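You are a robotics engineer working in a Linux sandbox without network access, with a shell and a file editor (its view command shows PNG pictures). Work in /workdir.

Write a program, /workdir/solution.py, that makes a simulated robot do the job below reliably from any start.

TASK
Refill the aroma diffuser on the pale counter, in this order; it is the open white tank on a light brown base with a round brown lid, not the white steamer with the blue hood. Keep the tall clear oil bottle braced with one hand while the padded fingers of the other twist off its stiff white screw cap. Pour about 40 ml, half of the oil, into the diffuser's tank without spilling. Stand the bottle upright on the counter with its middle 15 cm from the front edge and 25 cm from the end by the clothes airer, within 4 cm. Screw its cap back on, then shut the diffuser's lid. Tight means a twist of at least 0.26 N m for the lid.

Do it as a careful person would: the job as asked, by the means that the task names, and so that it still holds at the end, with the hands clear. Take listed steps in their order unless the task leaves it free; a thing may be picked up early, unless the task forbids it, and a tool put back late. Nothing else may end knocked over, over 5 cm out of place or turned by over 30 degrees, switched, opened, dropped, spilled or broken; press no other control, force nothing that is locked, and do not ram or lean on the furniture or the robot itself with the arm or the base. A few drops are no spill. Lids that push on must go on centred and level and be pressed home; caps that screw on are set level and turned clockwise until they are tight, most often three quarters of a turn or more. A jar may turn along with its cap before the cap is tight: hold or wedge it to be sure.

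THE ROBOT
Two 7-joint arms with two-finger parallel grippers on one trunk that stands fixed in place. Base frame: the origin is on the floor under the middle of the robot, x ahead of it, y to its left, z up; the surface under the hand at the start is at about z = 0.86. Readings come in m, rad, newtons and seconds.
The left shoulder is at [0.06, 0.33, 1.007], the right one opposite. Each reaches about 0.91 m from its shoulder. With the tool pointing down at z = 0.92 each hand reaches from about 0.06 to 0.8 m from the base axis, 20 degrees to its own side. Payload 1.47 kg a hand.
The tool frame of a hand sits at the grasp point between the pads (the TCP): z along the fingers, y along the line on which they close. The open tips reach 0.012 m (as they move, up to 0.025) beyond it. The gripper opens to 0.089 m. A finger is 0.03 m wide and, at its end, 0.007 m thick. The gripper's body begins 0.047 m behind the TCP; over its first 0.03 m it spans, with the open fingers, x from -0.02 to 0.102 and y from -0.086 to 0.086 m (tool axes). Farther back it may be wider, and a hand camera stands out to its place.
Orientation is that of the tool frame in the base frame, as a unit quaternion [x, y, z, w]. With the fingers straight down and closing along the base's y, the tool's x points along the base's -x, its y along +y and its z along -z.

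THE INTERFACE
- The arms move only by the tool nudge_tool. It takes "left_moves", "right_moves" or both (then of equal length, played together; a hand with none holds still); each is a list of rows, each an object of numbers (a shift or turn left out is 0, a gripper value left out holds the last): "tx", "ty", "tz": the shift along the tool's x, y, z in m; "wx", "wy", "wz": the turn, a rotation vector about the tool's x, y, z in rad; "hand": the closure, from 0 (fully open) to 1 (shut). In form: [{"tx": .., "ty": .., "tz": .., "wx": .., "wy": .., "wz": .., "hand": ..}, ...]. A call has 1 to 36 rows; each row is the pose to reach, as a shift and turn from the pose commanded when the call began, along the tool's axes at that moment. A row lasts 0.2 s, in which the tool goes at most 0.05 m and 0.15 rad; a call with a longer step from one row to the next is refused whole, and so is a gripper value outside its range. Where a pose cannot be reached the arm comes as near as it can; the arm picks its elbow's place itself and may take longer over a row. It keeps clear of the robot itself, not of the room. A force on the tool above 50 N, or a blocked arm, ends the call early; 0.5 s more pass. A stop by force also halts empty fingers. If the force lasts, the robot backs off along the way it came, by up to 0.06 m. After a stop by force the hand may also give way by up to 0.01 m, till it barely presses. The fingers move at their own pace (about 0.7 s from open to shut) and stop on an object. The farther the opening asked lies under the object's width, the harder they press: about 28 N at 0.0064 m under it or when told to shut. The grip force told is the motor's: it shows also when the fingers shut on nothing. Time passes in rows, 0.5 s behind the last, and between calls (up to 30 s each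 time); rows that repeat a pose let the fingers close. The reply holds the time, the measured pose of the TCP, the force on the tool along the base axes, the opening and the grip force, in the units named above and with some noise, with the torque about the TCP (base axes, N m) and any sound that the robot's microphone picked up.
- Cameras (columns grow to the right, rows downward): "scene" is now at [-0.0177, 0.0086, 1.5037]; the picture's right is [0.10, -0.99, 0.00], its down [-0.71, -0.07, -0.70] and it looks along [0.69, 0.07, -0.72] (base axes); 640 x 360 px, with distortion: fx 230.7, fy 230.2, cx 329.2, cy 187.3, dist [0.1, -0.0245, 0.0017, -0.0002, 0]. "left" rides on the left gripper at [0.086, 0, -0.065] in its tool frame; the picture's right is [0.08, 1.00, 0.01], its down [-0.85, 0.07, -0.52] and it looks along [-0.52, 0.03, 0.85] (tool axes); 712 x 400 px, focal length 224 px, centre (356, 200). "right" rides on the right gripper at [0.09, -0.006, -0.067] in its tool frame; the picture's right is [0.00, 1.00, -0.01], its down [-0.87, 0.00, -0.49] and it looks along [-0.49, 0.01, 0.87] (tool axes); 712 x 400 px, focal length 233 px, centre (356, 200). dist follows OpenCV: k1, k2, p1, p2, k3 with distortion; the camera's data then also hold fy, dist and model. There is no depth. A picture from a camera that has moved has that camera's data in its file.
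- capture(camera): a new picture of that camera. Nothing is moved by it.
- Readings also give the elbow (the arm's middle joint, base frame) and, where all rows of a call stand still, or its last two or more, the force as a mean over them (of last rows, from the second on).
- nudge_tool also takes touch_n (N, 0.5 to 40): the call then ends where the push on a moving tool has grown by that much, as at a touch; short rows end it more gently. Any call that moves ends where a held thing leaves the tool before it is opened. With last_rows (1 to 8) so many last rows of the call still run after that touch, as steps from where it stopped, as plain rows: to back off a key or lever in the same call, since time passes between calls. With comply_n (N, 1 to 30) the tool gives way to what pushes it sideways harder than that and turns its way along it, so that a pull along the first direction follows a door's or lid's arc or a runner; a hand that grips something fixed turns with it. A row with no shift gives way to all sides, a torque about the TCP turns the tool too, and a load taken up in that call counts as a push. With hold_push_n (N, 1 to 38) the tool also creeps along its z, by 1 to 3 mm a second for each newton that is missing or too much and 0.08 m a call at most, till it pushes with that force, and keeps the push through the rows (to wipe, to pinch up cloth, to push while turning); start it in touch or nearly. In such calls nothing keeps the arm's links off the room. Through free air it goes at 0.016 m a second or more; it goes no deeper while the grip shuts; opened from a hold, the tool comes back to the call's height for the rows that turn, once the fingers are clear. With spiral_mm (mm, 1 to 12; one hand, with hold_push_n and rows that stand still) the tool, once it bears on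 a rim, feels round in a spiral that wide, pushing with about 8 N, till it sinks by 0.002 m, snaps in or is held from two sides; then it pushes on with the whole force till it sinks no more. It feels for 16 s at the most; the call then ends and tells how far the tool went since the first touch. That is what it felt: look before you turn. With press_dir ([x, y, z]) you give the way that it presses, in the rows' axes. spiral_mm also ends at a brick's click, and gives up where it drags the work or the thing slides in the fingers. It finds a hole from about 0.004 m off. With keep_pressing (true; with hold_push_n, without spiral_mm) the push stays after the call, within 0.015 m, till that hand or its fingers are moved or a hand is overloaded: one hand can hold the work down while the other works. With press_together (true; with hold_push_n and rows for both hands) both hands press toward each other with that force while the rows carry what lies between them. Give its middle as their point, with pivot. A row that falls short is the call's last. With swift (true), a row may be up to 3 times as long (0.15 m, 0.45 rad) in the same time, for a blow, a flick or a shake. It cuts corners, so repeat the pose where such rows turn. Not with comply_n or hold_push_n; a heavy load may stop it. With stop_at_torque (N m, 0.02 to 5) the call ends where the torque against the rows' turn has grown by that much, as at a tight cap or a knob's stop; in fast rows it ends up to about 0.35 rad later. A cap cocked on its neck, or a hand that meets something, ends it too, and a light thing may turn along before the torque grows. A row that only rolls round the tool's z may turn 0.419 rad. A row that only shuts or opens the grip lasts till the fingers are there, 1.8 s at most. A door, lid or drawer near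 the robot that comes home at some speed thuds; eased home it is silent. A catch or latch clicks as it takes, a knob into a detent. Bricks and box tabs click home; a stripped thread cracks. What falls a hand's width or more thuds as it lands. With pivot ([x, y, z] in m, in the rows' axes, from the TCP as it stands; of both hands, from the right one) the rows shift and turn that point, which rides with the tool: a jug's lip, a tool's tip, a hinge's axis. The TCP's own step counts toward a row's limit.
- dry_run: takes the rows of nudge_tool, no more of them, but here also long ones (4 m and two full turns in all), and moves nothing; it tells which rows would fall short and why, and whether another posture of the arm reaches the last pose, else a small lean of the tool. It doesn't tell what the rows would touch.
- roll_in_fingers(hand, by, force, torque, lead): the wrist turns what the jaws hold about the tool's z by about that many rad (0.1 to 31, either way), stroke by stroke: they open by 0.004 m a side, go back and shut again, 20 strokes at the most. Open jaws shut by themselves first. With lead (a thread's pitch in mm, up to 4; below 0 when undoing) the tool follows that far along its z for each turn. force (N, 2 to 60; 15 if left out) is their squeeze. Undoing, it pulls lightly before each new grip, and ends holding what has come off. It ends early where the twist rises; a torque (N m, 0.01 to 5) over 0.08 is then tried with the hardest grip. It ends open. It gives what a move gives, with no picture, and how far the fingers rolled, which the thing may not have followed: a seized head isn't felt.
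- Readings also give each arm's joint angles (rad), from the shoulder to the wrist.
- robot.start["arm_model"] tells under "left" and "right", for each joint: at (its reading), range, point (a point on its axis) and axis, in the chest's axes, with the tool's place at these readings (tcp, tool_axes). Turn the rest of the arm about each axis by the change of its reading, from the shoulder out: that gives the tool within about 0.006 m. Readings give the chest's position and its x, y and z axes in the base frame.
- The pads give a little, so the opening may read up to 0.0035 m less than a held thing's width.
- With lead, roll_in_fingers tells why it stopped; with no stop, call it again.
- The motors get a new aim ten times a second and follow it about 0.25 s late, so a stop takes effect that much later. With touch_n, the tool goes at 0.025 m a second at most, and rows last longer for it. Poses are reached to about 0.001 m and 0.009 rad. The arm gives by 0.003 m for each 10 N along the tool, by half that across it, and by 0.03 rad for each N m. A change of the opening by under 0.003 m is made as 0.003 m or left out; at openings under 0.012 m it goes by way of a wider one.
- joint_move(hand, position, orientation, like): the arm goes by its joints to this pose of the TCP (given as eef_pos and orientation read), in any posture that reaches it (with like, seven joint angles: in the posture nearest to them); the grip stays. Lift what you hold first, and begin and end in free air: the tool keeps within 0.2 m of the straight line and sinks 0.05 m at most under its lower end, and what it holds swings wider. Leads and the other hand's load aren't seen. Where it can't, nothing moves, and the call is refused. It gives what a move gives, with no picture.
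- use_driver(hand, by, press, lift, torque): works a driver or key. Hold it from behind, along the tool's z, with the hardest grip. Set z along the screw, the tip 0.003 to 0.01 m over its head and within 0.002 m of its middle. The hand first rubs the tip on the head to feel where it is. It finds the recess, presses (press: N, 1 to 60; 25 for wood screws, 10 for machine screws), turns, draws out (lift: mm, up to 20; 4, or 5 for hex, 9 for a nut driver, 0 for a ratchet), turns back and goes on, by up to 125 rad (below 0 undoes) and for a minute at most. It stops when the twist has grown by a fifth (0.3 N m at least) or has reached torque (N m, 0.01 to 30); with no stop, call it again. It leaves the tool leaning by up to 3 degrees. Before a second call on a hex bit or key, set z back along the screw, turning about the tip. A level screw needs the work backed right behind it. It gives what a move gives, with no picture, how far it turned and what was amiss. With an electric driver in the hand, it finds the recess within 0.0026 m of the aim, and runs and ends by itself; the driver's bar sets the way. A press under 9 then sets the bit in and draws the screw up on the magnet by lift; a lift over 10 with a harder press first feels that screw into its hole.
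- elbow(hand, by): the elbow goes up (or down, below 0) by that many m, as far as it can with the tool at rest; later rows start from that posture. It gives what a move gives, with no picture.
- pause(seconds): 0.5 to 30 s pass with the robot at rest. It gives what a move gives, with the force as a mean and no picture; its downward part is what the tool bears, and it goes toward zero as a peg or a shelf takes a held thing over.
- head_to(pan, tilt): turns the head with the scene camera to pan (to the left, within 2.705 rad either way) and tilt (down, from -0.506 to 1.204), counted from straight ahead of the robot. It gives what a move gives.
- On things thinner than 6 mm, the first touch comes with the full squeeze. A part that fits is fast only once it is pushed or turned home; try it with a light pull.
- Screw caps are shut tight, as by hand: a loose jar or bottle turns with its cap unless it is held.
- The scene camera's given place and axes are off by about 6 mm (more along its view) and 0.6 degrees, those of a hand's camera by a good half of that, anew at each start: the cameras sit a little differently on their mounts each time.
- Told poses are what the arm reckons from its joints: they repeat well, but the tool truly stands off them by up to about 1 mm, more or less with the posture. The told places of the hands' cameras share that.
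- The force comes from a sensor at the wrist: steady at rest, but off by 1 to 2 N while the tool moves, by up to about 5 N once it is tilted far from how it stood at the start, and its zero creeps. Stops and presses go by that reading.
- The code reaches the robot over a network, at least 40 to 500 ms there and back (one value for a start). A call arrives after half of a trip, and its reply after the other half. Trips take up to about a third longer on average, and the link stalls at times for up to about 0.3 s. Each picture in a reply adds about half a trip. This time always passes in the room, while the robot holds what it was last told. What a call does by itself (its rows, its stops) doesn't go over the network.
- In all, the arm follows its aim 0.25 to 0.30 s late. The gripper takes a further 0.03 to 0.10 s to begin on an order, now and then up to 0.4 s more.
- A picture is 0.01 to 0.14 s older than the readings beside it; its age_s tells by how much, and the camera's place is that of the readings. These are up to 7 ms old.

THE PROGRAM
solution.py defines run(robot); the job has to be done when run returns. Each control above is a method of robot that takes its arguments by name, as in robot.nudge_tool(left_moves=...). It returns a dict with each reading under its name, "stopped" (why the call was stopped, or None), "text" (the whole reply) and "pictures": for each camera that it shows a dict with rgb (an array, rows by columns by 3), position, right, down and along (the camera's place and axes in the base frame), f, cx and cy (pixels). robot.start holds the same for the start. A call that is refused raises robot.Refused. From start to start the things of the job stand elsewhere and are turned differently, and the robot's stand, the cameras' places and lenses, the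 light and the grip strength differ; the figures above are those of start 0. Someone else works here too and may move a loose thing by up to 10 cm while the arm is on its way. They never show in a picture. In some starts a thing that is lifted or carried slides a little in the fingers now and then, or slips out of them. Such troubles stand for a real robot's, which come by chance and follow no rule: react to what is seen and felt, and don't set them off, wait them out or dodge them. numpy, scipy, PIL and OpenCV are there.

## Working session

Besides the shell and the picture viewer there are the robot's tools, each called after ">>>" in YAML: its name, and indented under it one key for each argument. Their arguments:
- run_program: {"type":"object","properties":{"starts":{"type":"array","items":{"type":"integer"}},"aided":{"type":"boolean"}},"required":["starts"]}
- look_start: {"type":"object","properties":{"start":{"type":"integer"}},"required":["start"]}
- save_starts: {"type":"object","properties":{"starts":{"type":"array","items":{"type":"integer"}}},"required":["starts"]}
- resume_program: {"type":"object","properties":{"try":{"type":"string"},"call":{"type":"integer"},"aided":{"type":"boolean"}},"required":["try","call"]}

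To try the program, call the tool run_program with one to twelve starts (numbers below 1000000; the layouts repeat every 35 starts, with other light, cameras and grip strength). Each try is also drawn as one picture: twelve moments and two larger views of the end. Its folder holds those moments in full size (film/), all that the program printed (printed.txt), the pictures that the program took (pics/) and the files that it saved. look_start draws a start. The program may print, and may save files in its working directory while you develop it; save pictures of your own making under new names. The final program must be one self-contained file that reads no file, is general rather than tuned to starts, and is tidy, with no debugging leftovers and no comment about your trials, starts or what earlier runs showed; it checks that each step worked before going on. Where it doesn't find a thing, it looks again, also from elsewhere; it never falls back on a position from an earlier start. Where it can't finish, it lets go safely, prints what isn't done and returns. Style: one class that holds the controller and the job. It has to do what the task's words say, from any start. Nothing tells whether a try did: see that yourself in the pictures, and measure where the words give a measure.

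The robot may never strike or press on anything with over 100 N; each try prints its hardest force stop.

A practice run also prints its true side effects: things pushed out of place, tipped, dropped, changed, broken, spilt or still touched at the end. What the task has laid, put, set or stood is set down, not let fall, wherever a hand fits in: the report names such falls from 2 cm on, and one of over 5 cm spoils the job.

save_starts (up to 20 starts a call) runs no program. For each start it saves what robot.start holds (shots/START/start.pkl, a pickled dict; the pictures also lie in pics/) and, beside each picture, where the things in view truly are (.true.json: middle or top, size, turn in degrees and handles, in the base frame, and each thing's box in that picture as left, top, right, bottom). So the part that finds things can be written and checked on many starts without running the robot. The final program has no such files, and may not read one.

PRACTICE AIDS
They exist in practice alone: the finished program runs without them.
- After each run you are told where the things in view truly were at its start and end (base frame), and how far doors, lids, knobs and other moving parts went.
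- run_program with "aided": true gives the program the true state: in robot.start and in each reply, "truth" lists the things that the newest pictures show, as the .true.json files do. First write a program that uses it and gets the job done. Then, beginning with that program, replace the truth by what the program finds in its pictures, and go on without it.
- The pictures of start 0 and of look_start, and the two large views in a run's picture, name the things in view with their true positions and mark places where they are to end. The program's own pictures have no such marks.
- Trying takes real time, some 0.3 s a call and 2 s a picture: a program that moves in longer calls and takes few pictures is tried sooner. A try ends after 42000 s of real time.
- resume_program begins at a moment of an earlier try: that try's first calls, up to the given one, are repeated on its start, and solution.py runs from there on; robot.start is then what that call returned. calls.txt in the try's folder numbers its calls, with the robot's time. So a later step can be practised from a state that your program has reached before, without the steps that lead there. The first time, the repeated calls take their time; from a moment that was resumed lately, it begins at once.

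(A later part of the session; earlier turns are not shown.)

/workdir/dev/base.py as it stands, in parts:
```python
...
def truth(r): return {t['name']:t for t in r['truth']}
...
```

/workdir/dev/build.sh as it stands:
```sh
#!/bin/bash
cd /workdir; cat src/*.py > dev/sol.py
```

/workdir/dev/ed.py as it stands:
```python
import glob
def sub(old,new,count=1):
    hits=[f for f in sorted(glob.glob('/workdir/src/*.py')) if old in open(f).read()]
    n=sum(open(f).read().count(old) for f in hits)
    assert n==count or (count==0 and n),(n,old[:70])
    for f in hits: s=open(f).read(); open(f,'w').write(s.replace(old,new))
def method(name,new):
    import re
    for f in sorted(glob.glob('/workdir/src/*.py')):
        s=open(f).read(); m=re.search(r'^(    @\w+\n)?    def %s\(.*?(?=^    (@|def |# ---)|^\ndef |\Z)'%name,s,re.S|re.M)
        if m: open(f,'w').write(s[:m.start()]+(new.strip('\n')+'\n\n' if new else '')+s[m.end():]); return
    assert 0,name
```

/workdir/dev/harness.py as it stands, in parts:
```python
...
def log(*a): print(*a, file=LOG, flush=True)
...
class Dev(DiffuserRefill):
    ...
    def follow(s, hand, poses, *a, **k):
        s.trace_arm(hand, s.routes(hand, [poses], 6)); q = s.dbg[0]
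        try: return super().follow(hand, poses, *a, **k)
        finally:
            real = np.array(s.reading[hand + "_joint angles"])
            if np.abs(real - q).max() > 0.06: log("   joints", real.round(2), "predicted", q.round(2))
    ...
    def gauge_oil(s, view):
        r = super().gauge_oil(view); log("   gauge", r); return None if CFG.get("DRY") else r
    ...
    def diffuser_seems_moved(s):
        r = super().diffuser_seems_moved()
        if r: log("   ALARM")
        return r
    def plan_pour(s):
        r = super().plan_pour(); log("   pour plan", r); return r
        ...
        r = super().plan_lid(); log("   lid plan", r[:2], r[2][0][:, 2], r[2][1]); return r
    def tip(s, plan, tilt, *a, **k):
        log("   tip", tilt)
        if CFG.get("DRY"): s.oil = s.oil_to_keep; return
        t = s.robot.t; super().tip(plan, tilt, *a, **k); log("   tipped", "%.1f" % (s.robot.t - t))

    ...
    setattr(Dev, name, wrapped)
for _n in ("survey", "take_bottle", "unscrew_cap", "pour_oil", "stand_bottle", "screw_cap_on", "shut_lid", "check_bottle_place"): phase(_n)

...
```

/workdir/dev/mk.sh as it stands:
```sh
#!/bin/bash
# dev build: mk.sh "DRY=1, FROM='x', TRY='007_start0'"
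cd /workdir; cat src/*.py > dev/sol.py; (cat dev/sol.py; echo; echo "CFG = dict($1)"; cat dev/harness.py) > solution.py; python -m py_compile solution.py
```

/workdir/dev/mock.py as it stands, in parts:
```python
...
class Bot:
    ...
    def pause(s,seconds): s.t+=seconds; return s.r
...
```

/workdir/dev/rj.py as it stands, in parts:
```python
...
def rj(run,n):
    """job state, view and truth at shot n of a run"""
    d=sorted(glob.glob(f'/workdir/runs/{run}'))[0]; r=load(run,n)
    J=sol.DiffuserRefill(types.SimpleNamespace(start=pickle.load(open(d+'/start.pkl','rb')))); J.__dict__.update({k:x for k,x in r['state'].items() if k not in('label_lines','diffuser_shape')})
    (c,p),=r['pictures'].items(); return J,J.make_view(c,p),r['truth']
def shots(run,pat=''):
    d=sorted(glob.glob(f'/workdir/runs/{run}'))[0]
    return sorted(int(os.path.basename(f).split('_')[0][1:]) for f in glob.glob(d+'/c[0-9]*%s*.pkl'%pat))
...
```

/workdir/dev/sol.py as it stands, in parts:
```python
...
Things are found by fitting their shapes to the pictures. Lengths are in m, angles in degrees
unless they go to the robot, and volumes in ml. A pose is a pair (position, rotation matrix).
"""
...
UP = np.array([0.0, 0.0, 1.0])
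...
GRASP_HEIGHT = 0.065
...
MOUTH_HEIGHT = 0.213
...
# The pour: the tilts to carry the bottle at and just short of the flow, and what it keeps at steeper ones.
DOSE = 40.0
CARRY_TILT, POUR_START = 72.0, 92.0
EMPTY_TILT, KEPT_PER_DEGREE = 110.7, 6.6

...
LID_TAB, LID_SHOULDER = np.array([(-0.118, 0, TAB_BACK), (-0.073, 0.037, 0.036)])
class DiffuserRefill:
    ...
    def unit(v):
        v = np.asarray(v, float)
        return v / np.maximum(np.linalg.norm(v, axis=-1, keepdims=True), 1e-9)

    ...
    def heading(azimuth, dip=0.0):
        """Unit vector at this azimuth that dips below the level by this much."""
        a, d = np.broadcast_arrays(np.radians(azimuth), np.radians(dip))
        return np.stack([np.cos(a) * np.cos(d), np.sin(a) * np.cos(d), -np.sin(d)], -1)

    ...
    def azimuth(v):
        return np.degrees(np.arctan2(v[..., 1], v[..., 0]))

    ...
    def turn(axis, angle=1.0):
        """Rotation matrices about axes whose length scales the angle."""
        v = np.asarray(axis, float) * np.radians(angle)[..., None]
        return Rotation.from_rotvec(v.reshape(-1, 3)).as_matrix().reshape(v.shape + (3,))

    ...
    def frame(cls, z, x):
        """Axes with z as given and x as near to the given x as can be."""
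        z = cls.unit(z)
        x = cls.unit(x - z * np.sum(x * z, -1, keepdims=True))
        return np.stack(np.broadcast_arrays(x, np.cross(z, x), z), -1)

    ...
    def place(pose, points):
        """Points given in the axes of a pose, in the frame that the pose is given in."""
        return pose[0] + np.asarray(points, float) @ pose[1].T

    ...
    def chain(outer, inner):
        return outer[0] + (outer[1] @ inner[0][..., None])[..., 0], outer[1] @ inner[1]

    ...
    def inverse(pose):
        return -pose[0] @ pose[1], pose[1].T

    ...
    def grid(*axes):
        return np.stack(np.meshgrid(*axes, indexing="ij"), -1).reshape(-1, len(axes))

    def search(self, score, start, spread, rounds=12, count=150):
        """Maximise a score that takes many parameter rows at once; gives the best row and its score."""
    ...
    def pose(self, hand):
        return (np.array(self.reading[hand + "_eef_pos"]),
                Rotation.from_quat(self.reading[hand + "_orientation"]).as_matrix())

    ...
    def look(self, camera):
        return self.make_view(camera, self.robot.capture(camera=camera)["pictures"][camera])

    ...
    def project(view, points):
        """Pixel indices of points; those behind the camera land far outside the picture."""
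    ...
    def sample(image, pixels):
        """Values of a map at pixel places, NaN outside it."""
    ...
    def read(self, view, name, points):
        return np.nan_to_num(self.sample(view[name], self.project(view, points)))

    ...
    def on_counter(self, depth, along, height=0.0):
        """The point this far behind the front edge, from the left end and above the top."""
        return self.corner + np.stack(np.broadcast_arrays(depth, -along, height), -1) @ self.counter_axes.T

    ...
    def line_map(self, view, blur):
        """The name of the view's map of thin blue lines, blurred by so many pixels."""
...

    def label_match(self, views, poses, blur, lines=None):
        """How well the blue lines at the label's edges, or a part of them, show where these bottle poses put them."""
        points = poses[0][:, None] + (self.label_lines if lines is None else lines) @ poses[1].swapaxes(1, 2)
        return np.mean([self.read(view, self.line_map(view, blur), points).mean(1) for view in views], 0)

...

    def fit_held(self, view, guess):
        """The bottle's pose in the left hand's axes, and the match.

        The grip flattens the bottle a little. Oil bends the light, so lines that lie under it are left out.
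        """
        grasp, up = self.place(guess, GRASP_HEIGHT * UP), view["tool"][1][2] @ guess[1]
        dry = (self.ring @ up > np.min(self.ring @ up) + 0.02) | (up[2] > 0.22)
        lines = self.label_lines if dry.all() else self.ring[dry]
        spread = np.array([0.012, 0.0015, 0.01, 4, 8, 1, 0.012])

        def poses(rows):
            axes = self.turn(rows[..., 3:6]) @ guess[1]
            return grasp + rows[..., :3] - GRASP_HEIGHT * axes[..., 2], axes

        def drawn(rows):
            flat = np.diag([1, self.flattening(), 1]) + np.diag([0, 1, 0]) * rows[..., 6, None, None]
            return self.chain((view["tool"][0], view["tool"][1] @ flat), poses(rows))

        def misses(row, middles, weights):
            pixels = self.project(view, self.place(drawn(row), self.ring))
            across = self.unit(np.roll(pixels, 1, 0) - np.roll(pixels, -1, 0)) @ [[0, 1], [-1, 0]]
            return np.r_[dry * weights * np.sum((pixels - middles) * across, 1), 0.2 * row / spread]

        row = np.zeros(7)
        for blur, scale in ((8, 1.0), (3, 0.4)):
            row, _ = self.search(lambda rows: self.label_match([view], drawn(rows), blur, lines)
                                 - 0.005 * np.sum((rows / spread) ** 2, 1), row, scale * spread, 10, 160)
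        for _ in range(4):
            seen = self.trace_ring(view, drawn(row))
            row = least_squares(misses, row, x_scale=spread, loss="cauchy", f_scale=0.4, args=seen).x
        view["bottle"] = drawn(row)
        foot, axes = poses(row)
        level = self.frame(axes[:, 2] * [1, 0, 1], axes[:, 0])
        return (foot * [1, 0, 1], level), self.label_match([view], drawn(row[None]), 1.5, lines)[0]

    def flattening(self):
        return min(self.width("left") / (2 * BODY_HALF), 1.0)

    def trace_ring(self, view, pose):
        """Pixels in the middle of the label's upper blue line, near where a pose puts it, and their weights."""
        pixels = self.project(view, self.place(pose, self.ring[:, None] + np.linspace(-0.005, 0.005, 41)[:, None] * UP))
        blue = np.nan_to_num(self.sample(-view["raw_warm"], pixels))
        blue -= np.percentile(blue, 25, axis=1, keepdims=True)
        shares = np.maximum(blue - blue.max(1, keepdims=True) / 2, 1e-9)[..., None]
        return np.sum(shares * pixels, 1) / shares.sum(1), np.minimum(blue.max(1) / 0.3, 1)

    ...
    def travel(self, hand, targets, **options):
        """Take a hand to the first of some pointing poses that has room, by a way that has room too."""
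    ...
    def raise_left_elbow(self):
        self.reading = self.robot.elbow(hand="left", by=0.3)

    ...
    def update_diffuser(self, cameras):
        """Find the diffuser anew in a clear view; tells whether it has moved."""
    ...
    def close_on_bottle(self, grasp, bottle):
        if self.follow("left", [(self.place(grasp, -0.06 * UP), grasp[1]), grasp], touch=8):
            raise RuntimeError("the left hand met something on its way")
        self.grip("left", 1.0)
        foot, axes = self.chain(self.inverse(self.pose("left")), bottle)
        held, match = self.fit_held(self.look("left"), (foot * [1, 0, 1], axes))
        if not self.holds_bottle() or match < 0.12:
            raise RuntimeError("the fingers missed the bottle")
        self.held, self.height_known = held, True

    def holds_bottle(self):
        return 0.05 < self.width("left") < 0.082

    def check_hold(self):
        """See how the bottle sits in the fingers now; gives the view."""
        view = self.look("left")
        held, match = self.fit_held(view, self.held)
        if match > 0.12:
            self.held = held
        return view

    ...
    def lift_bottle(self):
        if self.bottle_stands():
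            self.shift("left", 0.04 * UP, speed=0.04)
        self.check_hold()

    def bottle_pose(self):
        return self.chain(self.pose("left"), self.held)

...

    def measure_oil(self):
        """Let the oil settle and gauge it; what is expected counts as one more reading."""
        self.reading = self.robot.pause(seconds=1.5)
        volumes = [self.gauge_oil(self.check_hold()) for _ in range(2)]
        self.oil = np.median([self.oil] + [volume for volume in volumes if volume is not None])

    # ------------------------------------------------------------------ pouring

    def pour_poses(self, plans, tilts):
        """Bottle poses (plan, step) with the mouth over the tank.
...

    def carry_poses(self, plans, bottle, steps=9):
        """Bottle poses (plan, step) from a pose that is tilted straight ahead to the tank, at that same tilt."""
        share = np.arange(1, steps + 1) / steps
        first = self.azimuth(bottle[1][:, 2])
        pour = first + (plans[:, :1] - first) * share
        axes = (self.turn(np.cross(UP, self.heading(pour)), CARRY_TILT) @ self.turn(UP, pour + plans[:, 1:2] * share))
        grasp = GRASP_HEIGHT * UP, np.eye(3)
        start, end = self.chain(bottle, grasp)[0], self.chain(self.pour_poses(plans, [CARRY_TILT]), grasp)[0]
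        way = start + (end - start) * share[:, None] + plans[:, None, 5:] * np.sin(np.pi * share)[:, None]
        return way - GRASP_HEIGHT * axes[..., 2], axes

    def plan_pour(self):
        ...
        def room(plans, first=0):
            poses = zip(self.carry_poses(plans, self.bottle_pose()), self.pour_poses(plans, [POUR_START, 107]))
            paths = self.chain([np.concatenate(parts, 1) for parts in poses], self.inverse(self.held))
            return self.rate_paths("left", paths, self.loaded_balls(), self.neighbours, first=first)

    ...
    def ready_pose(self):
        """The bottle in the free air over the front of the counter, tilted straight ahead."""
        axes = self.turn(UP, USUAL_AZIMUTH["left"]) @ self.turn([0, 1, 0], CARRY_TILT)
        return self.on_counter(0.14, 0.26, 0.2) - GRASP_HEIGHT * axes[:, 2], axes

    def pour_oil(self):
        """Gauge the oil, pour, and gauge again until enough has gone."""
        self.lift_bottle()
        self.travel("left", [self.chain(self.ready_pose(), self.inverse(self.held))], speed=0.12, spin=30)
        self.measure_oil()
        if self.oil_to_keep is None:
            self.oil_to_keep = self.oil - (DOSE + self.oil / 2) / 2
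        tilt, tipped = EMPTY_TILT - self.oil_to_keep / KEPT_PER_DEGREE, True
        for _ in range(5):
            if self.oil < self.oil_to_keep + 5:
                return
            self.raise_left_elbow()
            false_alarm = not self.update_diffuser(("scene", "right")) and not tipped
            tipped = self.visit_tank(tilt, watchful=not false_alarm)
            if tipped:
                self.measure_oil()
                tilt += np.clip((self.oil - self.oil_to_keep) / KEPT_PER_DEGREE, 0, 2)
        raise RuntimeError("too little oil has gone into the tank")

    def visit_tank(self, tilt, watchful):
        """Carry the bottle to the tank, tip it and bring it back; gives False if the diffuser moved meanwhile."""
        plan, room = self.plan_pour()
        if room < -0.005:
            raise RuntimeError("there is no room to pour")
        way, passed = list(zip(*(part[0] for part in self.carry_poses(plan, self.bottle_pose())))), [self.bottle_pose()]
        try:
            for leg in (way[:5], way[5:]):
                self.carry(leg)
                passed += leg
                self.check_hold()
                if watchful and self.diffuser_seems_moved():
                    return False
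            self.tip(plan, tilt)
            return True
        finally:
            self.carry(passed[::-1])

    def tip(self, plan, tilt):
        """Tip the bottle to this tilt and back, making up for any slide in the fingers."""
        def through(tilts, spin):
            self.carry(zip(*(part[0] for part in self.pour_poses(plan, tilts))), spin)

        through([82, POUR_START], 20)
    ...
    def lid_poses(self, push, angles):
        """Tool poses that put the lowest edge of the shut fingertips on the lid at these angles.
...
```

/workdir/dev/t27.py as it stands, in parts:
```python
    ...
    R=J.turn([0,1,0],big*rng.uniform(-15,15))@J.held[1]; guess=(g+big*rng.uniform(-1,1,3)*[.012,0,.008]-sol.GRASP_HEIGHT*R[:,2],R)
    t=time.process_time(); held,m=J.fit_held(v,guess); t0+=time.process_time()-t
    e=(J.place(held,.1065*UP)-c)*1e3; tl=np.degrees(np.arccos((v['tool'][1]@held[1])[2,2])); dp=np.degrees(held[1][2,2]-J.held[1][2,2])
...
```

```bash
cd /workdir/dev; python - <<'E'
from ed import *
method("fit_held",'''
    def fit_held(self, view, guess):
        """The bottle's pose in the left hand's axes, from the label's upper blue line, and the match.

        The grip flattens the bottle a little. Oil bends the light, so what lies under it is left out.
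        """
        grasp, up = self.place(guess, GRASP_HEIGHT * UP), view["tool"][1][2] @ guess[1]
        dry = (self.ring @ up > np.min(self.ring @ up) + 0.02) | (up[2] > 0.22)
        spread = np.array([0.012, 0.0015, 0.01, 4, 8, 1, 0.012])

        def poses(rows):
            axes = self.turn(rows[..., 3:6]) @ guess[1]
            return grasp + rows[..., :3] - GRASP_HEIGHT * axes[..., 2], axes

        def drawn(rows):
            flat = np.diag([1, self.flattening(), 1]) + np.diag([0, 1, 0]) * rows[..., 6, None, None]
            return self.chain((view["tool"][0], view["tool"][1] @ flat), poses(rows))

        def match(rows, blur):
            feet, axes = drawn(rows)
            pixels = self.project(view, feet[:, None] + self.ring @ axes.swapaxes(1, 2))
            lengths = np.minimum(np.linalg.norm(pixels - np.roll(pixels, 1, 1), axis=2) / 10, 2)
            blue = np.nan_to_num(self.sample(view[self.line_map(view, blur)], pixels))
            return np.mean((lengths * blue)[:, dry], 1) - 0.003 * np.sum((rows / spread) ** 2, 1)

        def misses(row, middles, weights):
            pixels = self.project(view, self.place(drawn(row), self.ring))
            across = self.unit(np.roll(pixels, 1, 0) - np.roll(pixels, -1, 0)) @ [[0, 1], [-1, 0]]
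            return np.r_[dry * weights * np.sum((pixels - middles) * across, 1), 0.2 * row / spread]

        steps = np.linspace(-0.021, 0.021, 15)
        rows = self.grid(steps, [0], steps, [0], np.arange(-24, 25, 3), [0], [0])
        row, _ = self.search(lambda trials: match(trials, 3), rows[match(rows, 3).argmax()], 0.25 * spread, 10, 160)
        for _ in range(4):
            seen = self.trace_ring(view, drawn(row))
            row = least_squares(misses, row, x_scale=spread, loss="cauchy", f_scale=0.4, args=seen).x
        view["bottle"] = drawn(row)
        foot, axes = poses(row)
        return (foot * [1, 0, 1], self.frame(axes[:, 2] * [1, 0, 1], axes[:, 0])), match(row[None], 1.5)[0]
''')
method("label_match",'''
    def label_match(self, views, poses, blur):
        """How well the blue lines at the label's edges show where these bottle poses put them."""
        points = poses[0][:, None] + self.label_lines @ poses[1].swapaxes(1, 2)
        return np.mean([self.read(view, self.line_map(view, blur), points).mean(1) for view in views], 0)
''')
E
./build.sh; sed -i 's/np.arccos((v\[.tool.\]\[1\]@held\[1\])\[2,2\])/np.arccos(min(1,(v["tool"][1]@held[1])[2,2]))/' t27.py
(python t27.py 0 1 > /tmp/o1 & python t27.py 1 1 > /tmp/o2; wait); tail -12 /tmp/o1; wc -l /tmp/o2; tail -15 /tmp/o2
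```

```text
268 cpu 0.08 [0.557 0.71  0.918]
60 168 tilt err [-0.381  0.248  1.083]
85 18 tilt err [-0.278 -0.002  0.664]
97 18 tilt err [-0.379  0.166  1.258]
5 /tmp/o2
015_start21 23 [-10.422  -0.984   0.019] m 0.59 tilt 116.8 true 104 dp 12.5
268 cpu 0.08 [0.554 0.703 0.925]
60 168 tilt err [-0.386  0.225  1.084]
85 18 tilt err [-0.279 -0.023  0.638]
97 18 tilt err [-0.355  0.155  3.088]
```

```bash
cd /workdir/dev; python - <<'E'
from ed import *
method("measure_oil",'''
    def measure_oil(self):
        """Hold the bottle ready, let the oil settle and gauge it; what is expected counts as one more reading."""
        self.lift_bottle()
        self.travel("left", [self.chain(self.ready_pose(), self.inverse(self.held))], speed=0.12, spin=30)
        self.reading = self.robot.pause(seconds=1.5)
        volumes = [self.gauge_oil(self.check_hold()) for _ in range(2)]
        self.oil = np.median([self.oil] + [volume for volume in volumes if volume is not None])
''')
method("carry",'''
    def carry(self, poses, spin):
        """Move the held bottle through these poses; gives those of the hand."""
        course = [self.chain(pose, self.inverse(self.held)) for pose in poses]
        self.follow("left", course, 0.12, spin)
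        return course
''')
method("pour_oil",'''
    def pour_oil(self):
        """Gauge the oil, pour, and gauge again until enough has gone."""
        self.measure_oil()
        if self.oil_to_keep is None:
            self.oil_to_keep = self.oil - (DOSE + self.oil / 2) / 2
        tilt, tipped = EMPTY_TILT - self.oil_to_keep / KEPT_PER_DEGREE, True
        for _ in range(5):
            if self.oil < self.oil_to_keep + DOSE_TOLERANCE:
                return
            self.raise_left_elbow()
            false_alarm = not self.update_diffuser(("scene", "right")) and not tipped
            tipped = self.visit_tank(tilt, watchful=not false_alarm)
            self.measure_oil()
            if tipped:
                tilt += np.clip((self.oil - self.oil_to_keep - DOSE_TOLERANCE) / KEPT_PER_DEGREE, 0.2, 2)
        raise RuntimeError("too little oil has gone into the tank")
''')
method("visit_tank",'''
    def visit_tank(self, tilt, watchful):
        """Carry the bottle to the tank, tip it to this tilt and bring it back the way it came.

        Gives False, with nothing poured, if the bottle slid far in the fingers or the diffuser moved meanwhile.
        """
        plan, room = self.plan_pour()
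        if room < -0.005:
            raise RuntimeError("there is no room to pour")
        way = list(zip(*(part[0] for part in self.pour_course(plan, [82, POUR_START, tilt]))))
        mouth, passed = self.place(self.held, MOUTH_HEIGHT * UP), [self.pose("left")]
        try:
            for leg, spin in ((way[:5], 30), (way[5:-3], 30), (way[-3:-1], 20)):
                passed += self.carry(leg, spin)
                self.check_hold()
                slid = np.linalg.norm(self.place(self.held, MOUTH_HEIGHT * UP) - mouth) > 0.015
                if slid or (watchful and self.diffuser_seems_moved()):
                    return False
            self.tip(*way[-2:])
            return True
        finally:
            self.follow("left", passed[::-1], 0.12, 25)
''')
method("tip",'''
    def tip(self, ready, pouring):
        self.oil = self.oil_to_keep
        self.carry([pouring], 6)
        self.reading = self.robot.pause(seconds=1.6)
        self.carry([ready], 25)
''')
method("carry_poses",'''
    def pour_course(self, plans, tilts, steps=9):
        """Bottle poses (plan, step) from the present one, tilted straight ahead, to the tank and through these tilts."""
        share, bottle = np.arange(1, steps + 1) / steps, self.bottle_pose()
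        first = self.azimuth(bottle[1][:, 2])
        pour = first + (plans[:, :1] - first) * share
        axes = self.turn(np.cross(UP, self.heading(pour)), CARRY_TILT) @ self.turn(UP, pour + plans[:, 1:2] * share)
        grasp = GRASP_HEIGHT * UP, np.eye(3)
        start, end = self.chain(bottle, grasp)[0], self.chain(self.pour_poses(plans, [CARRY_TILT]), grasp)[0]
        way = start + (end - start) * share[:, None] + plans[:, None, 5:] * np.sin(np.pi * share)[:, None]
        carried = way - GRASP_HEIGHT * axes[..., 2], axes
        return [np.concatenate(parts, 1) for parts in zip(carried, self.pour_poses(plans, tilts))]
''')
sub("""            poses = zip(self.carry_poses(plans, self.bottle_pose()), self.pour_poses(plans, [POUR_START, 107]))
            paths = self.chain([np.concatenate(parts, 1) for parts in poses], self.inverse(self.held))
""","""            paths = self.chain(self.pour_course(plans, [POUR_START, 107]), self.inverse(self.held))
""")
sub("DOSE = 40.0\n","DOSE, DOSE_TOLERANCE = 40.0, 5.0\n")
s=open('harness.py').read()
s=s.replace('''    def tip(s, plan, tilt, *a, **k):
        log("   tip", tilt)''','''    def tip(s, plan, tilt, *a, **k):
        log("   tip", np.degrees(np.arccos(tilt[1][2, 2])))''')
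open('harness.py','w').write(s)
E
./build.sh; cat > t28.py <<'E'
from rj import *
ms=[];no=[]
for d in sorted(glob.glob('/workdir/runs/01[59]_start*')):
    run=os.path.basename(d); out=[]; g=None
    for n in shots(run,'left_check_hold'):
        J,v,T=rj(run,n); g=g or J.held
        J.held,m=J.fit_held(v,g); g=J.held; t=np.degrees(np.arccos(min(1,J.bottle_pose()[1][2,2])))
        if np.linalg.norm(J.pose('left')[0]-J.on_counter(.14,.26,.2))<.03: out.append('%.0f'%(J.gauge_oil(v) or -1))
        elif t>98: out.append('[%.1f y%.0f]'%(t,J.azimuth(-J.bottle_pose()[1][2])))
    print(run,*out)
    w=J.reading['left_grip_width']
    for n in shots(run,'left_inspect_lid')[:1]+shots(run,'left_survey')[:1]:
        K,v,T=rj(run,n); K.reading['left_grip_width']=w; no.append(K.fit_held(v,g)[1])
print(np.sort(no)[-5:])
E
python t28.py
```

```text
015_start15 80 80 [104.8 y89] 37 37
015_start17 79 80 [104.9 y90] 40 40
015_start19 80 81 [104.4 y91] 40 40
015_start20 81 81 [104.6 y87] 44 44
015_start21 78 78 [104.5 y22] 42 42
015_start23 82 82 [104.2 y90] 42 42
015_start24 81 81 [104.3 y90] 44 44
015_start69 79 79 [104.5 y-36] 40 41
019_start25 78 78 [104.8 y3] 41 41
019_start26 81 81 [104.2 y91] 45 45
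019_start28 79 79 [105.1 y89] 41 41
019_start29 79 79 [105.1 y9] 47 47 [105.7 y9] 36 36
019_start31 83 82 [104.6 y90] 44 45
019_start32 79 79 [104.6 y90] 40 41
019_start43 78 79 [105.3 y19] 47 48 [106.1 y19] 34 34
019_start52 81 81 [104.2 y90] 43 43
019_start57 77 77 [104.7 y90] 40 40
019_start65 77 77 [104.9 y54] 38 38
[0.043 0.052 0.054 0.055 0.057]
```

```bash
cd /workdir/dev; python - <<'E'
from ed import *
sub("if not self.holds_bottle() or match < 0.12:","if not self.holds_bottle() or match < 0.3:")
sub("        if match > 0.12:\n            self.held = held","        if match > 0.3:\n            self.held = held")
sub("110.7, 6.6","111.0, 6.6")
E
./build.sh; for s in 65 26; do sed -n '/lid plan/,$p' ../runs/019_start$s/log.txt | grep -v "shot\|capture" | cut -c1-190; done
```

```text
   lid plan (np.float64(0.02576003373382784), 'right') [ 0.448 -0.222 -0.866] [-0.073  0.037  0.036]
#75 t191.6 shut_lid nudge_tool [18] p[ 0.665 -0.082  1.131] w88.8 F[-0.3 -0.1  0.4]  
   diffuser [ 0.727 -0.217  0.861 88.516 95.348  0.009  0.01 ] err [-0.7, -6.5, -2.9] -0.5 lid 95.0 age 0
#78 t193.7 shut_lid/grip nudge_tool [2] p[ 0.665 -0.083  1.131] w0.0 F[-0.5  0.1  0.5]  
#79 t195.3 shut_lid nudge_tool [5] p[ 0.69  -0.098  1.096] w0.0 F[-0.4  0.   0.6]  
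#80 t197.4 shut_lid nudge_tool [28, 6] p[ 0.69  -0.097  1.078] w0.0 F[-0.3  0.9  1.2] stopped in row 5 (right hand): the force on the tool changed by as much as was asked; the commanded pose
   joints [-1.95 -0.67  2.04  1.31  0.26  1.08  0.71] predicted [-1.92 -0.48  1.95  1.68  0.19  0.83  0.54]
#81 t199.6 shut_lid nudge_tool [8] p[ 0.665 -0.083  1.132] w0.0 F[-0.3  0.1  0.3]  
#82 t204.1 shut_lid nudge_tool [18] p[ 0.352 -0.358  1.173] w0.0 F[-0.8 -0.7 -1.2]  
#83 t205.7 shut_lid/inspect_lid/withdraw/grip nudge_tool [2] p[ 0.353 -0.358  1.173] w88.8 F[-0.8 -0.6 -1.1]  
   diffuser [ 0.729 -0.216  0.861 88.125 91.745  0.029  0.032] err [0.5, -5.1, -2.9] -0.9 lid 90.6 age 0
TROUBLE shut_lid the lid is still open
== shut_lid after call 86 cpu 17
   diffuser [ 0.729 -0.215  0.861 88.092 91.03   0.023  0.009] err [1.2, -4.4, -2.6] -0.9 lid 90.6 age 0
   lid plan (np.float64(0.014983613332235309), 'right') [ 0.5   -0.017 -0.866] [-0.073  0.037  0.036]
#90 t214.4 shut_lid nudge_tool [15] p[ 0.661 -0.095  1.132] w88.8 F[-1.  -0.2  0. ]  
   diffuser [ 0.728 -0.217  0.861 89.531 92.041 -0.011 -0.007] err [-0.2, -5.9, -2.4] 0.5 lid 90.6 age 0
#93 t216.7 shut_lid/grip nudge_tool [2] p[ 0.66  -0.095  1.132] w0.0 F[-0.8  0.1  0.2]  
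#94 t218.3 shut_lid nudge_tool [5] p[ 0.688 -0.1    1.097] w0.0 F[-1.   0.4  0. ]  
#95 t227.1 shut_lid nudge_tool [28, 6] p[ 0.686 -0.236  1.054] w0.0 F[-2.8 -2.2  1.6]  
#96 t231.7 shut_lid nudge_tool [20, 5] p[ 0.686 -0.246  1.032] w0.0 F[-4.4 -3.5  4.4]  ['heard: thud']
#97 t235.7 shut_lid nudge_tool [16] p[ 0.662 -0.093  1.13 ] w0.0 F[-0.7  0.1 -0.1]  
#98 t239.4 shut_lid nudge_tool [15] p[ 0.352 -0.359  1.172] w0.0 F[-1.  -0.5 -1.4]  
#99 t241.0 shut_lid/inspect_lid/withdraw/grip nudge_tool [2] p[ 0.353 -0.359  1.172] w88.8 F[-0.9 -0.5 -1.3]  
   diffuser [   0.729   -0.213    0.861 -181.523   -0.429    0.009   -0.025] err [0.7, -2.0, -2.1] 89.5 lid -0.0 age 0
== check_bottle_place after call 102 cpu 23
   spot [0.359 0.024 0.857] 0.62
   bottle [0.362 0.026 0.86 ] yaw 1.4 match 0.30 err [-0.1, 0.1, -3.2] 1.4 age 0
   lid plan (np.float64(0.043850806379195195), 'right') [ 0.862 -0.084 -0.5  ] [-0.118  0.     0.007]
#87 t202.2 shut_lid nudge_tool [14] p[ 0.705 -0.178  1.188] w88.7 F[ 0.  -0.1  0.3]  
   diffuser [  0.762  -0.085   0.87  -87.103  95.011  -0.018  -0.024] err [-0.4, 1.2, 0.0] -0.1 lid 95.0 age 0
#90 t204.3 shut_lid/grip nudge_tool [2] p[ 0.705 -0.178  1.188] w0.0 F[-0.2 -0.1  0.4]  
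#91 t205.9 shut_lid nudge_tool [5] p[ 0.756 -0.185  1.153] w0.0 F[-0.3 -0.1  0.8]  
   joints [ 0.72  0.26 -0.57  1.7  -0.63  0.26  0.87] predicted [ 0.66  0.26 -0.5   1.69 -0.67  0.27  0.9 ]
#92 t212.0 shut_lid nudge_tool [19, 6] p[ 0.752 -0.097  1.125] w0.0 F[0.7 0.6 2. ]  
#93 t217.9 shut_lid nudge_tool [19, 6] p[ 0.748 -0.018  1.035] w0.0 F[ 0.1 -0.7  0.2]  ['heard: thud']
#94 t223.2 shut_lid nudge_tool [26, 5] p[ 0.747 -0.015  1.007] w0.0 F[0.7 1.6 1.5] stopped in row 23 (right hand): the force on the tool changed by as much as was asked; the commanded pose n
#95 t227.9 shut_lid nudge_tool [20] p[ 0.704 -0.18   1.188] w0.0 F[0.5 0.1 0.1]  ['heard: thud']
#96 t231.6 shut_lid nudge_tool [14] p[ 0.377 -0.361  1.178] w0.0 F[-0.3 -0.6  0. ]  
#97 t233.2 shut_lid/inspect_lid/withdraw/grip nudge_tool [2] p[ 0.377 -0.361  1.178] w88.7 F[-0.2 -0.5  0.2]  
   diffuser [  0.762  -0.09    0.869 -92.026   0.015  -0.      0.001] err [0.8, 1.8, -0.5] 2.0 lid -0.0 age 0
== check_bottle_place after call 100 cpu 14
   spot [0.376 0.03  0.864] 0.86
   bottle [0.376 0.028 0.868] yaw -4.0 match 0.40 err [-1.7, -0.1, -1.4] -5.0 age 0
```

```bash
cd /workdir/dev; cat > x4.py <<'E'
J.reading = J.robot._r.start
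J.diffuser = np.array([0.7616,-0.0848,0.8695,-87.103,95.011,0,0])
push = J.pose("right")[1], LID_TAB
for a in (106,95,85,70,57,45,32,20,14,8,4,2,0,-2,-4,-6):
    hit=J.follow("right", J.lid_poses(push,[a]), 0.02, rest=3, touch=5)
    F = np.array(J.reading["right_wrist_force"])
    J.look("right")
    if a in (57,8,0,-4): J.look("left")
    t=J.robot.truth["aroma diffuser"]
    print(a, J.pose("right")[0], F, J.robot.truth["aroma diffuser hood"]["now"], t["centre"], t["yaw"], t.get("tilt"), hit)
    if hit: break
print(t)
E
./mk.sh "DRY=1,FROM='shut_lid',TRY='019_start26',EXP='x4.py'"
```

```text
(no output)
```

>>> resume_program:
  try: "019_start26"
  call: 91
  aided: true

```text
start 26: the program ran to its end; ended at 218 s after 8 calls; force stops 0; side effects: none; picture: runs/020_start26/film.png
truly, at the start (base frame, m): diffuser oil bottle middle [0.463, -0.192, 0.976], turned 106.0 degrees; aroma diffuser middle [0.762, -0.086, 0.927], turned -177.0 degrees; grooming counter middle [0.469, -1.129, 0.852], turned 87.0 degrees; aroma diffuser hood middle [0.766, -0.17, 1.04], turned to 95.0 degrees (shut 0.0, open 95.0); lid middle [0.463, -0.192, 1.072], turned -169.0 degrees; face steamer hood middle [0.575, -0.354, 1.04], turned to -0.0 degrees (shut 0.0, open 95.0); nail polish bottle middle [0.305, -0.462, 0.906], turned -170.0 degrees; face steamer switch middle [0.506, -0.358, 0.896], slid to 0.0 (shut 0.0, open 0.014); face steamer middle [0.575, -0.354, 0.927], turned -93.0 degrees
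truly, at the end (base frame, m): diffuser oil bottle middle [0.378, 0.028, 0.976], turned 91.0 degrees; aroma diffuser middle [0.762, -0.087, 0.927], turned -179.0 degrees; grooming counter middle [0.469, -1.129, 0.852], turned 87.0 degrees; aroma diffuser hood middle [0.764, -0.153, 1.046], turned to 77.7 degrees (shut 0.0, open 95.0); lid middle [0.378, 0.028, 1.071], turned 99.0 degrees; aroma diffuser plug middle [0.835, -0.109, 1.04], turned -94.0 degrees; aroma diffuser cord middle [0.806, -0.179, 0.927]; face steamer plug middle [0.82, -0.369, 1.04], turned -93.0 degrees; comb middle [0.506, 0.155, 0.872], turned 28.0 degrees; white hand cream pump bottle pump middle [0.727, 0.137, 1.037], slid to -0.0 (shut 0.0, open 0.014); face steamer hood middle [0.575, -0.354, 1.04], turned to -0.0 degrees (shut 0.0, open 95.0); face steamer cord middle [0.757, -0.359, 0.904]; hand cream pump bottle middle [0.732, 0.133, 0.941], turned -133.0 degrees; face steamer middle [0.575, -0.354, 0.927], turned -93.0 degrees; face steamer switch middle [0.506, -0.358, 0.896], slid to 0.0 (shut 0.0, open 0.014)
truly, parts that move: aroma diffuser hood turns from 0 (shut) to 95 (open) degrees: 95 at the start, 77.7 to 95 on the way, 77.7 at the end; face steamer hood turns from 0 (shut) to 95 (open) degrees: -0 at the start, -0 to -0 on the way, -0 at the end; face steamer switch slides from 0 (shut) to 14 (open) mm: 0 at the start, 0 to 0 on the way, 0 at the end; nail lamp timer button slides from 0 (shut) to 3 (open) mm: -0 at the start, -0 to -0 on the way, -0 at the end; white hand cream pump bottle pump slides from 0 (shut) to 14 (open) mm: -0 at the start, -0 to -0 on the way, -0 at the end
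106 [ 0.756 -0.185  1.119] [ 0.3 -0.2  0.2] 95.0 [0.762, -0.086, 0.927] -177.0 0 False
95 [ 0.755 -0.163  1.126] [0.  0.1 0.1] 93.1 [0.762, -0.086, 0.927] -177.0 0 False
85 [ 0.753 -0.144  1.129] [ 0.4 -0.4 -0.1] 84.4 [0.762, -0.086, 0.927] -177.0 0 False
70 [ 0.754 -0.132  1.129] [ 0.1 -0.4  0. ] 77.7 [0.762, -0.087, 0.927] -179.0 0 True
{'name': 'aroma diffuser', 'centre': [0.762, -0.087, 0.927], 'size': [0.13, 0.13, 0.115], 'yaw': -179.0, 'tilt': 0, 'foot_top_z': [0.87, 0.985], 'call': 84}
calls 84 t 217.5
```

```bash
cd /workdir/dev; cat > x4.py <<'E'
J.reading = J.robot._r.start
J.diffuser = np.array([0.7616,-0.0848,0.8695,-87.103,95.011,0,0])
push = J.pose("right")[1], LID_TAB
for a in (106,95,90,85,82,79,76,73,70,65,57,45,32,20,14,8,4,2,0,-2):
    hit=J.follow("right", J.lid_poses(push,[a]), 0.02, rest=3)
    F = np.array(J.reading["right_wrist_force"])
    J.look("right")
    if a in (76,57,8,0): J.look("left")
    t=J.robot.truth["aroma diffuser"]
    print(a, J.pose("right")[0], F, J.robot.truth["aroma diffuser hood"]["now"], t["centre"], t["yaw"], t.get("tilt"), np.round(J.reading["right_joint angles"],2))
    if np.linalg.norm(F)>7: break
E
./mk.sh "DRY=1,FROM='shut_lid',TRY='019_start26',EXP='x4.py'"
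```

```text
(no output)
```

>>> resume_program:
  try: "019_start26"
  call: 91
  aided: true

```text
start 26: the program ran to its end; ended at 257 s after 44 calls; force stops 0; side effects: none; picture: runs/021_start26/film.png
truly, at the start (base frame, m): diffuser oil bottle middle [0.463, -0.192, 0.976], turned 106.0 degrees; aroma diffuser middle [0.762, -0.086, 0.927], turned -177.0 degrees; grooming counter middle [0.469, -1.129, 0.852], turned 87.0 degrees; aroma diffuser hood middle [0.766, -0.17, 1.04], turned to 95.0 degrees (shut 0.0, open 95.0); lid middle [0.463, -0.192, 1.072], turned -169.0 degrees; face steamer hood middle [0.575, -0.354, 1.04], turned to -0.0 degrees (shut 0.0, open 95.0); nail polish bottle middle [0.305, -0.462, 0.906], turned -170.0 degrees; face steamer switch middle [0.506, -0.358, 0.896], slid to 0.0 (shut 0.0, open 0.014); face steamer middle [0.575, -0.354, 0.927], turned -93.0 degrees
truly, at the end (base frame, m): diffuser oil bottle middle [0.378, 0.028, 0.976], turned 91.0 degrees; aroma diffuser middle [0.761, -0.093, 0.927], turned 176.0 degrees; grooming counter middle [0.469, -1.129, 0.852], turned 87.0 degrees; aroma diffuser hood middle [0.761, -0.092, 1.009], turned to -0.0 degrees (shut 0.0, open 95.0); lid middle [0.378, 0.028, 1.071], turned 99.0 degrees; aroma diffuser switch middle [0.757, -0.024, 0.896], slid to 0.0 (shut 0.0, open 0.014); aroma diffuser plug middle [0.835, -0.109, 1.04], turned -94.0 degrees; white hand cream pump bottle pump middle [0.727, 0.137, 1.037], slid to -0.0 (shut 0.0, open 0.014); hand cream pump bottle middle [0.732, 0.133, 0.941], turned -133.0 degrees; aroma diffuser cord middle [0.8, -0.181, 0.928]; comb middle [0.506, 0.155, 0.872], turned 28.0 degrees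; face steamer plug middle [0.82, -0.369, 1.04], turned -93.0 degrees; face steamer cord middle [0.757, -0.359, 0.904]; face steamer hood middle [0.575, -0.354, 1.04], turned to -0.0 degrees (shut 0.0, open 95.0); face steamer middle [0.575, -0.354, 0.927], turned -93.0 degrees
truly, parts that move: aroma diffuser hood turns from 0 (shut) to 95 (open) degrees: 95 at the start, -0 to 95 on the way, -0 at the end; face steamer hood turns from 0 (shut) to 95 (open) degrees: -0 at the start, -0 to -0 on the way, -0 at the end; face steamer switch slides from 0 (shut) to 14 (open) mm: 0 at the start, 0 to 0 on the way, 0 at the end; aroma diffuser switch slides from 0 (shut) to 14 (open) mm: 0 at the start, 0 to 0 on the way, 0 at the end; white hand cream pump bottle pump slides from 0 (shut) to 14 (open) mm: -0 at the start, -0 to -0 on the way, -0 at the end
106 [ 0.756 -0.185  1.119] [ 0.3 -0.2  0.2] 95.0 [0.762, -0.086, 0.927] -177.0 0 [ 0.75  0.3  -0.62  1.74 -0.72  0.18  0.99]
95 [ 0.755 -0.164  1.126] [ 0.  -0.3  0.4] 93.2 [0.762, -0.086, 0.927] -177.0 0 [ 0.78  0.31 -0.62  1.71 -0.72  0.23  1.  ]
90 [ 0.754 -0.153  1.128] [ 0.2 -0.6  0.4] 88.7 [0.762, -0.086, 0.927] -177.0 0 [ 0.8   0.32 -0.61  1.69 -0.72  0.26  1.01]
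85 [ 0.754 -0.144  1.129] [ 0.2 -0.3  0.2] 84.3 [0.762, -0.086, 0.927] -177.0 0 [ 0.81  0.33 -0.61  1.67 -0.72  0.27  1.02]
82 [ 0.753 -0.137  1.129] [ 0.5 -0.6  0.6] 81.0 [0.762, -0.086, 0.927] -177.0 0 [ 0.82  0.33 -0.61  1.66 -0.72  0.28  1.03]
79 [ 0.754 -0.133  1.13 ] [-0.1 -3.2  0.2] 79.7 [0.762, -0.086, 0.927] -177.0 0 [ 0.82  0.34 -0.61  1.66 -0.72  0.3   1.04]
76 [ 0.754 -0.125  1.129] [ 0.1 -3.5 -0.5] 75.3 [0.763, -0.088, 0.927] 179.0 0 [ 0.84  0.35 -0.61  1.64 -0.72  0.31  1.05]
73 [ 0.752 -0.114  1.13 ] [ 0.2 -0.1  0.6] 68.9 [0.762, -0.09, 0.927] 177.0 0 [ 0.84  0.35 -0.6   1.63 -0.72  0.31  1.06]
70 [ 0.752 -0.112  1.127] [ 0.3 -1.2  0.5] 67.4 [0.762, -0.091, 0.927] 177.0 0 [ 0.85  0.36 -0.6   1.63 -0.72  0.31  1.06]
65 [ 0.752 -0.1    1.126] [ 0.2 -0.6  1.2] 63.1 [0.761, -0.091, 0.927] 176.0 0 [ 0.86  0.38 -0.6   1.6  -0.72  0.35  1.08]
57 [ 0.751 -0.084  1.12 ] [0.  0.1 0.2] 55.8 [0.761, -0.091, 0.927] 176.0 0 [ 0.88  0.4  -0.6   1.58 -0.73  0.35  1.12]
45 [ 0.75  -0.061  1.106] [ 0.2 -0.5  0.2] 45.2 [0.761, -0.091, 0.927] 176.0 0 [ 0.91  0.45 -0.61  1.56 -0.74  0.36  1.16]
32 [ 0.748 -0.04   1.085] [ 0.2 -0.2  0.1] 32.0 [0.761, -0.091, 0.927] 176.0 0 [ 0.94  0.5  -0.62  1.55 -0.76  0.35  1.23]
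20 [ 0.748 -0.026  1.062] [ 0.  -0.6  0.1] 20.1 [0.761, -0.091, 0.927] 176.0 0 [ 0.97  0.55 -0.64  1.54 -0.78  0.34  1.3 ]
14 [ 0.748 -0.021  1.049] [-0.1 -0.1  0. ] -0.0 [0.761, -0.091, 0.927] 176.0 0 [ 0.98  0.58 -0.65  1.53 -0.79  0.34  1.33]
8 [ 0.748 -0.018  1.036] [ 0.1 -0.6  0.3] -0.0 [0.761, -0.091, 0.927] 176.0 0 [ 0.99  0.6  -0.67  1.55 -0.81  0.3   1.36]
4 [ 0.748 -0.015  1.025] [ 0.2  0.  -0.1] -0.0 [0.761, -0.091, 0.927] 176.0 0 [ 1.    0.62 -0.68  1.55 -0.82  0.3   1.39]
2 [ 0.747 -0.015  1.023] [-0.1 -0.1  0.2] -0.0 [0.761, -0.091, 0.927] 176.0 0 [ 1.01  0.63 -0.68  1.55 -0.82  0.3   1.4 ]
0 [ 0.748 -0.014  1.017] [-0.2  1.2 -0.3] 0.0 [0.761, -0.091, 0.927] 176.0 0 [ 1.01  0.64 -0.69  1.55 -0.83  0.29  1.42]
-2 [ 0.747 -0.016  1.013] [0.4 0.3 0.1] -0.0 [0.761, -0.093, 0.927] 176.0 0 [ 1.02  0.64 -0.7   1.56 -0.84  0.27  1.44]
calls 120 t 256.7
```

```bash
cd /workdir/dev; cat > t29.py <<'E'
from rj import *
ims=[]
for n in (1,7,8,9):
    J,v,T=rj('021_start26',n); im=cv2.cvtColor(v['rgb'],cv2.COLOR_RGB2BGR)
    if v['camera']=='left':
        u=J.project(v,np.array([.76,-.1,1.0])).astype(int); im=cv2.resize(im[max(u[1]-100,0):,max(u[0]-178,0):][:200,:356],(712,400),interpolation=cv2.INTER_CUBIC)
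    ims.append(im)
cv2.imwrite('/tmp/a.png',np.vstack([np.hstack(ims[:2]),np.hstack(ims[2:4])]))
E
python t29.py
```

```text
(no output)
```

View /tmp/a.png

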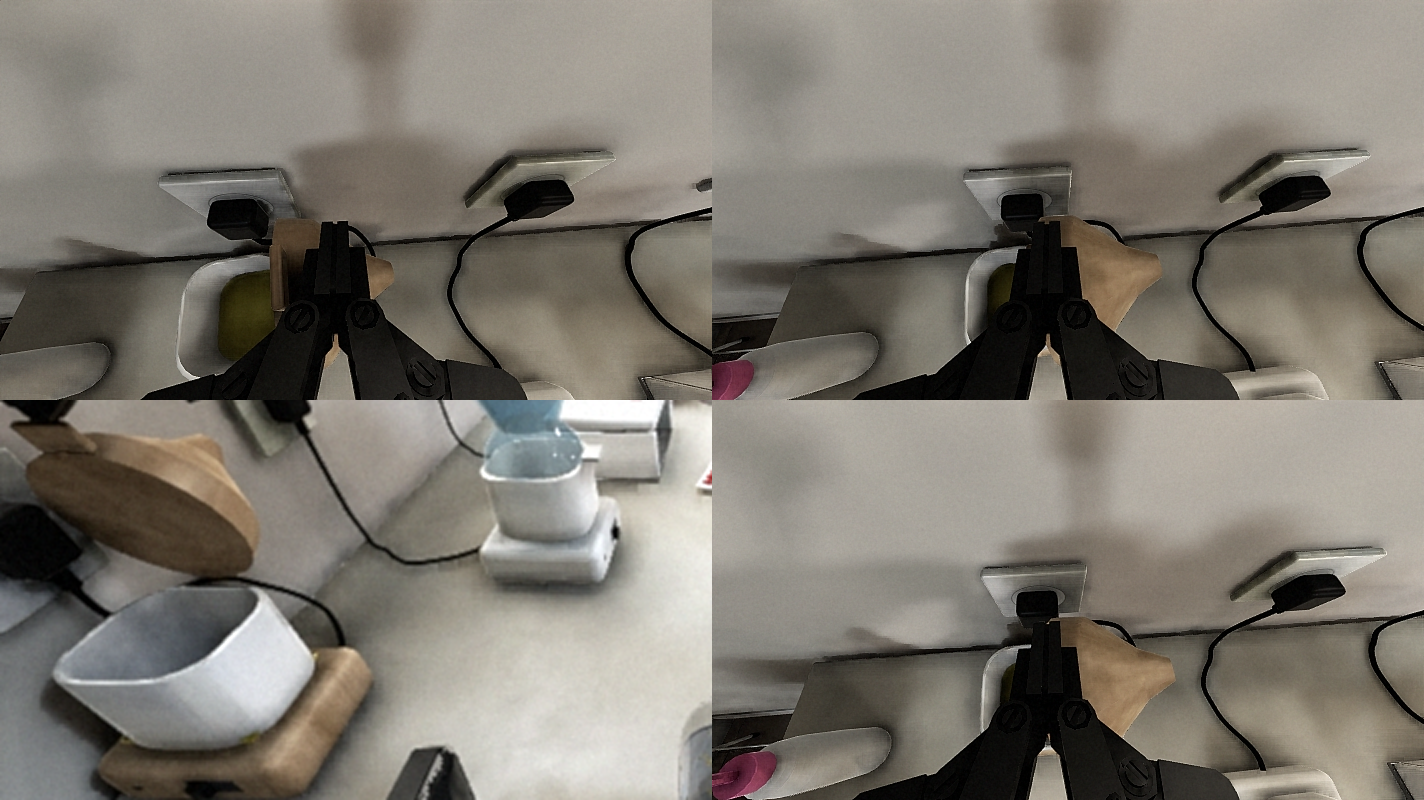

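```bash
cd /workdir/dev; cat > t30.py <<'E'
from rj import *
ims=[]
for d in sorted(glob.glob('/workdir/runs/%s_start*'%sys.argv[1])):
    run=os.path.basename(d); n=shots(run,'left_inspect_lid')[0]
    J,v,T=rj(run,n); im=cv2.cvtColor(v['rgb'],cv2.COLOR_RGB2BGR); c=J.diffuser[:3]+[0,0,.05]
    u=J.project(v,c); r=int(v['f']*.125/((c-v['position'])@v['along']))
    im=cv2.resize(cv2.getRectSubPix(im,(2*r,2*r),tuple(map(float,u))),(300,300),interpolation=cv2.INTER_CUBIC); cv2.putText(im,run[9:],(3,14),0,.5,(0,0,255)); ims.append(im)
while len(ims)%5: ims.append(ims[0]*0)
cv2.imwrite('/tmp/a.png',np.vstack([np.hstack(ims[i:i+5]) for i in range(0,len(ims),5)]))
E
python t30.py 019
```

```text
(no output)
```

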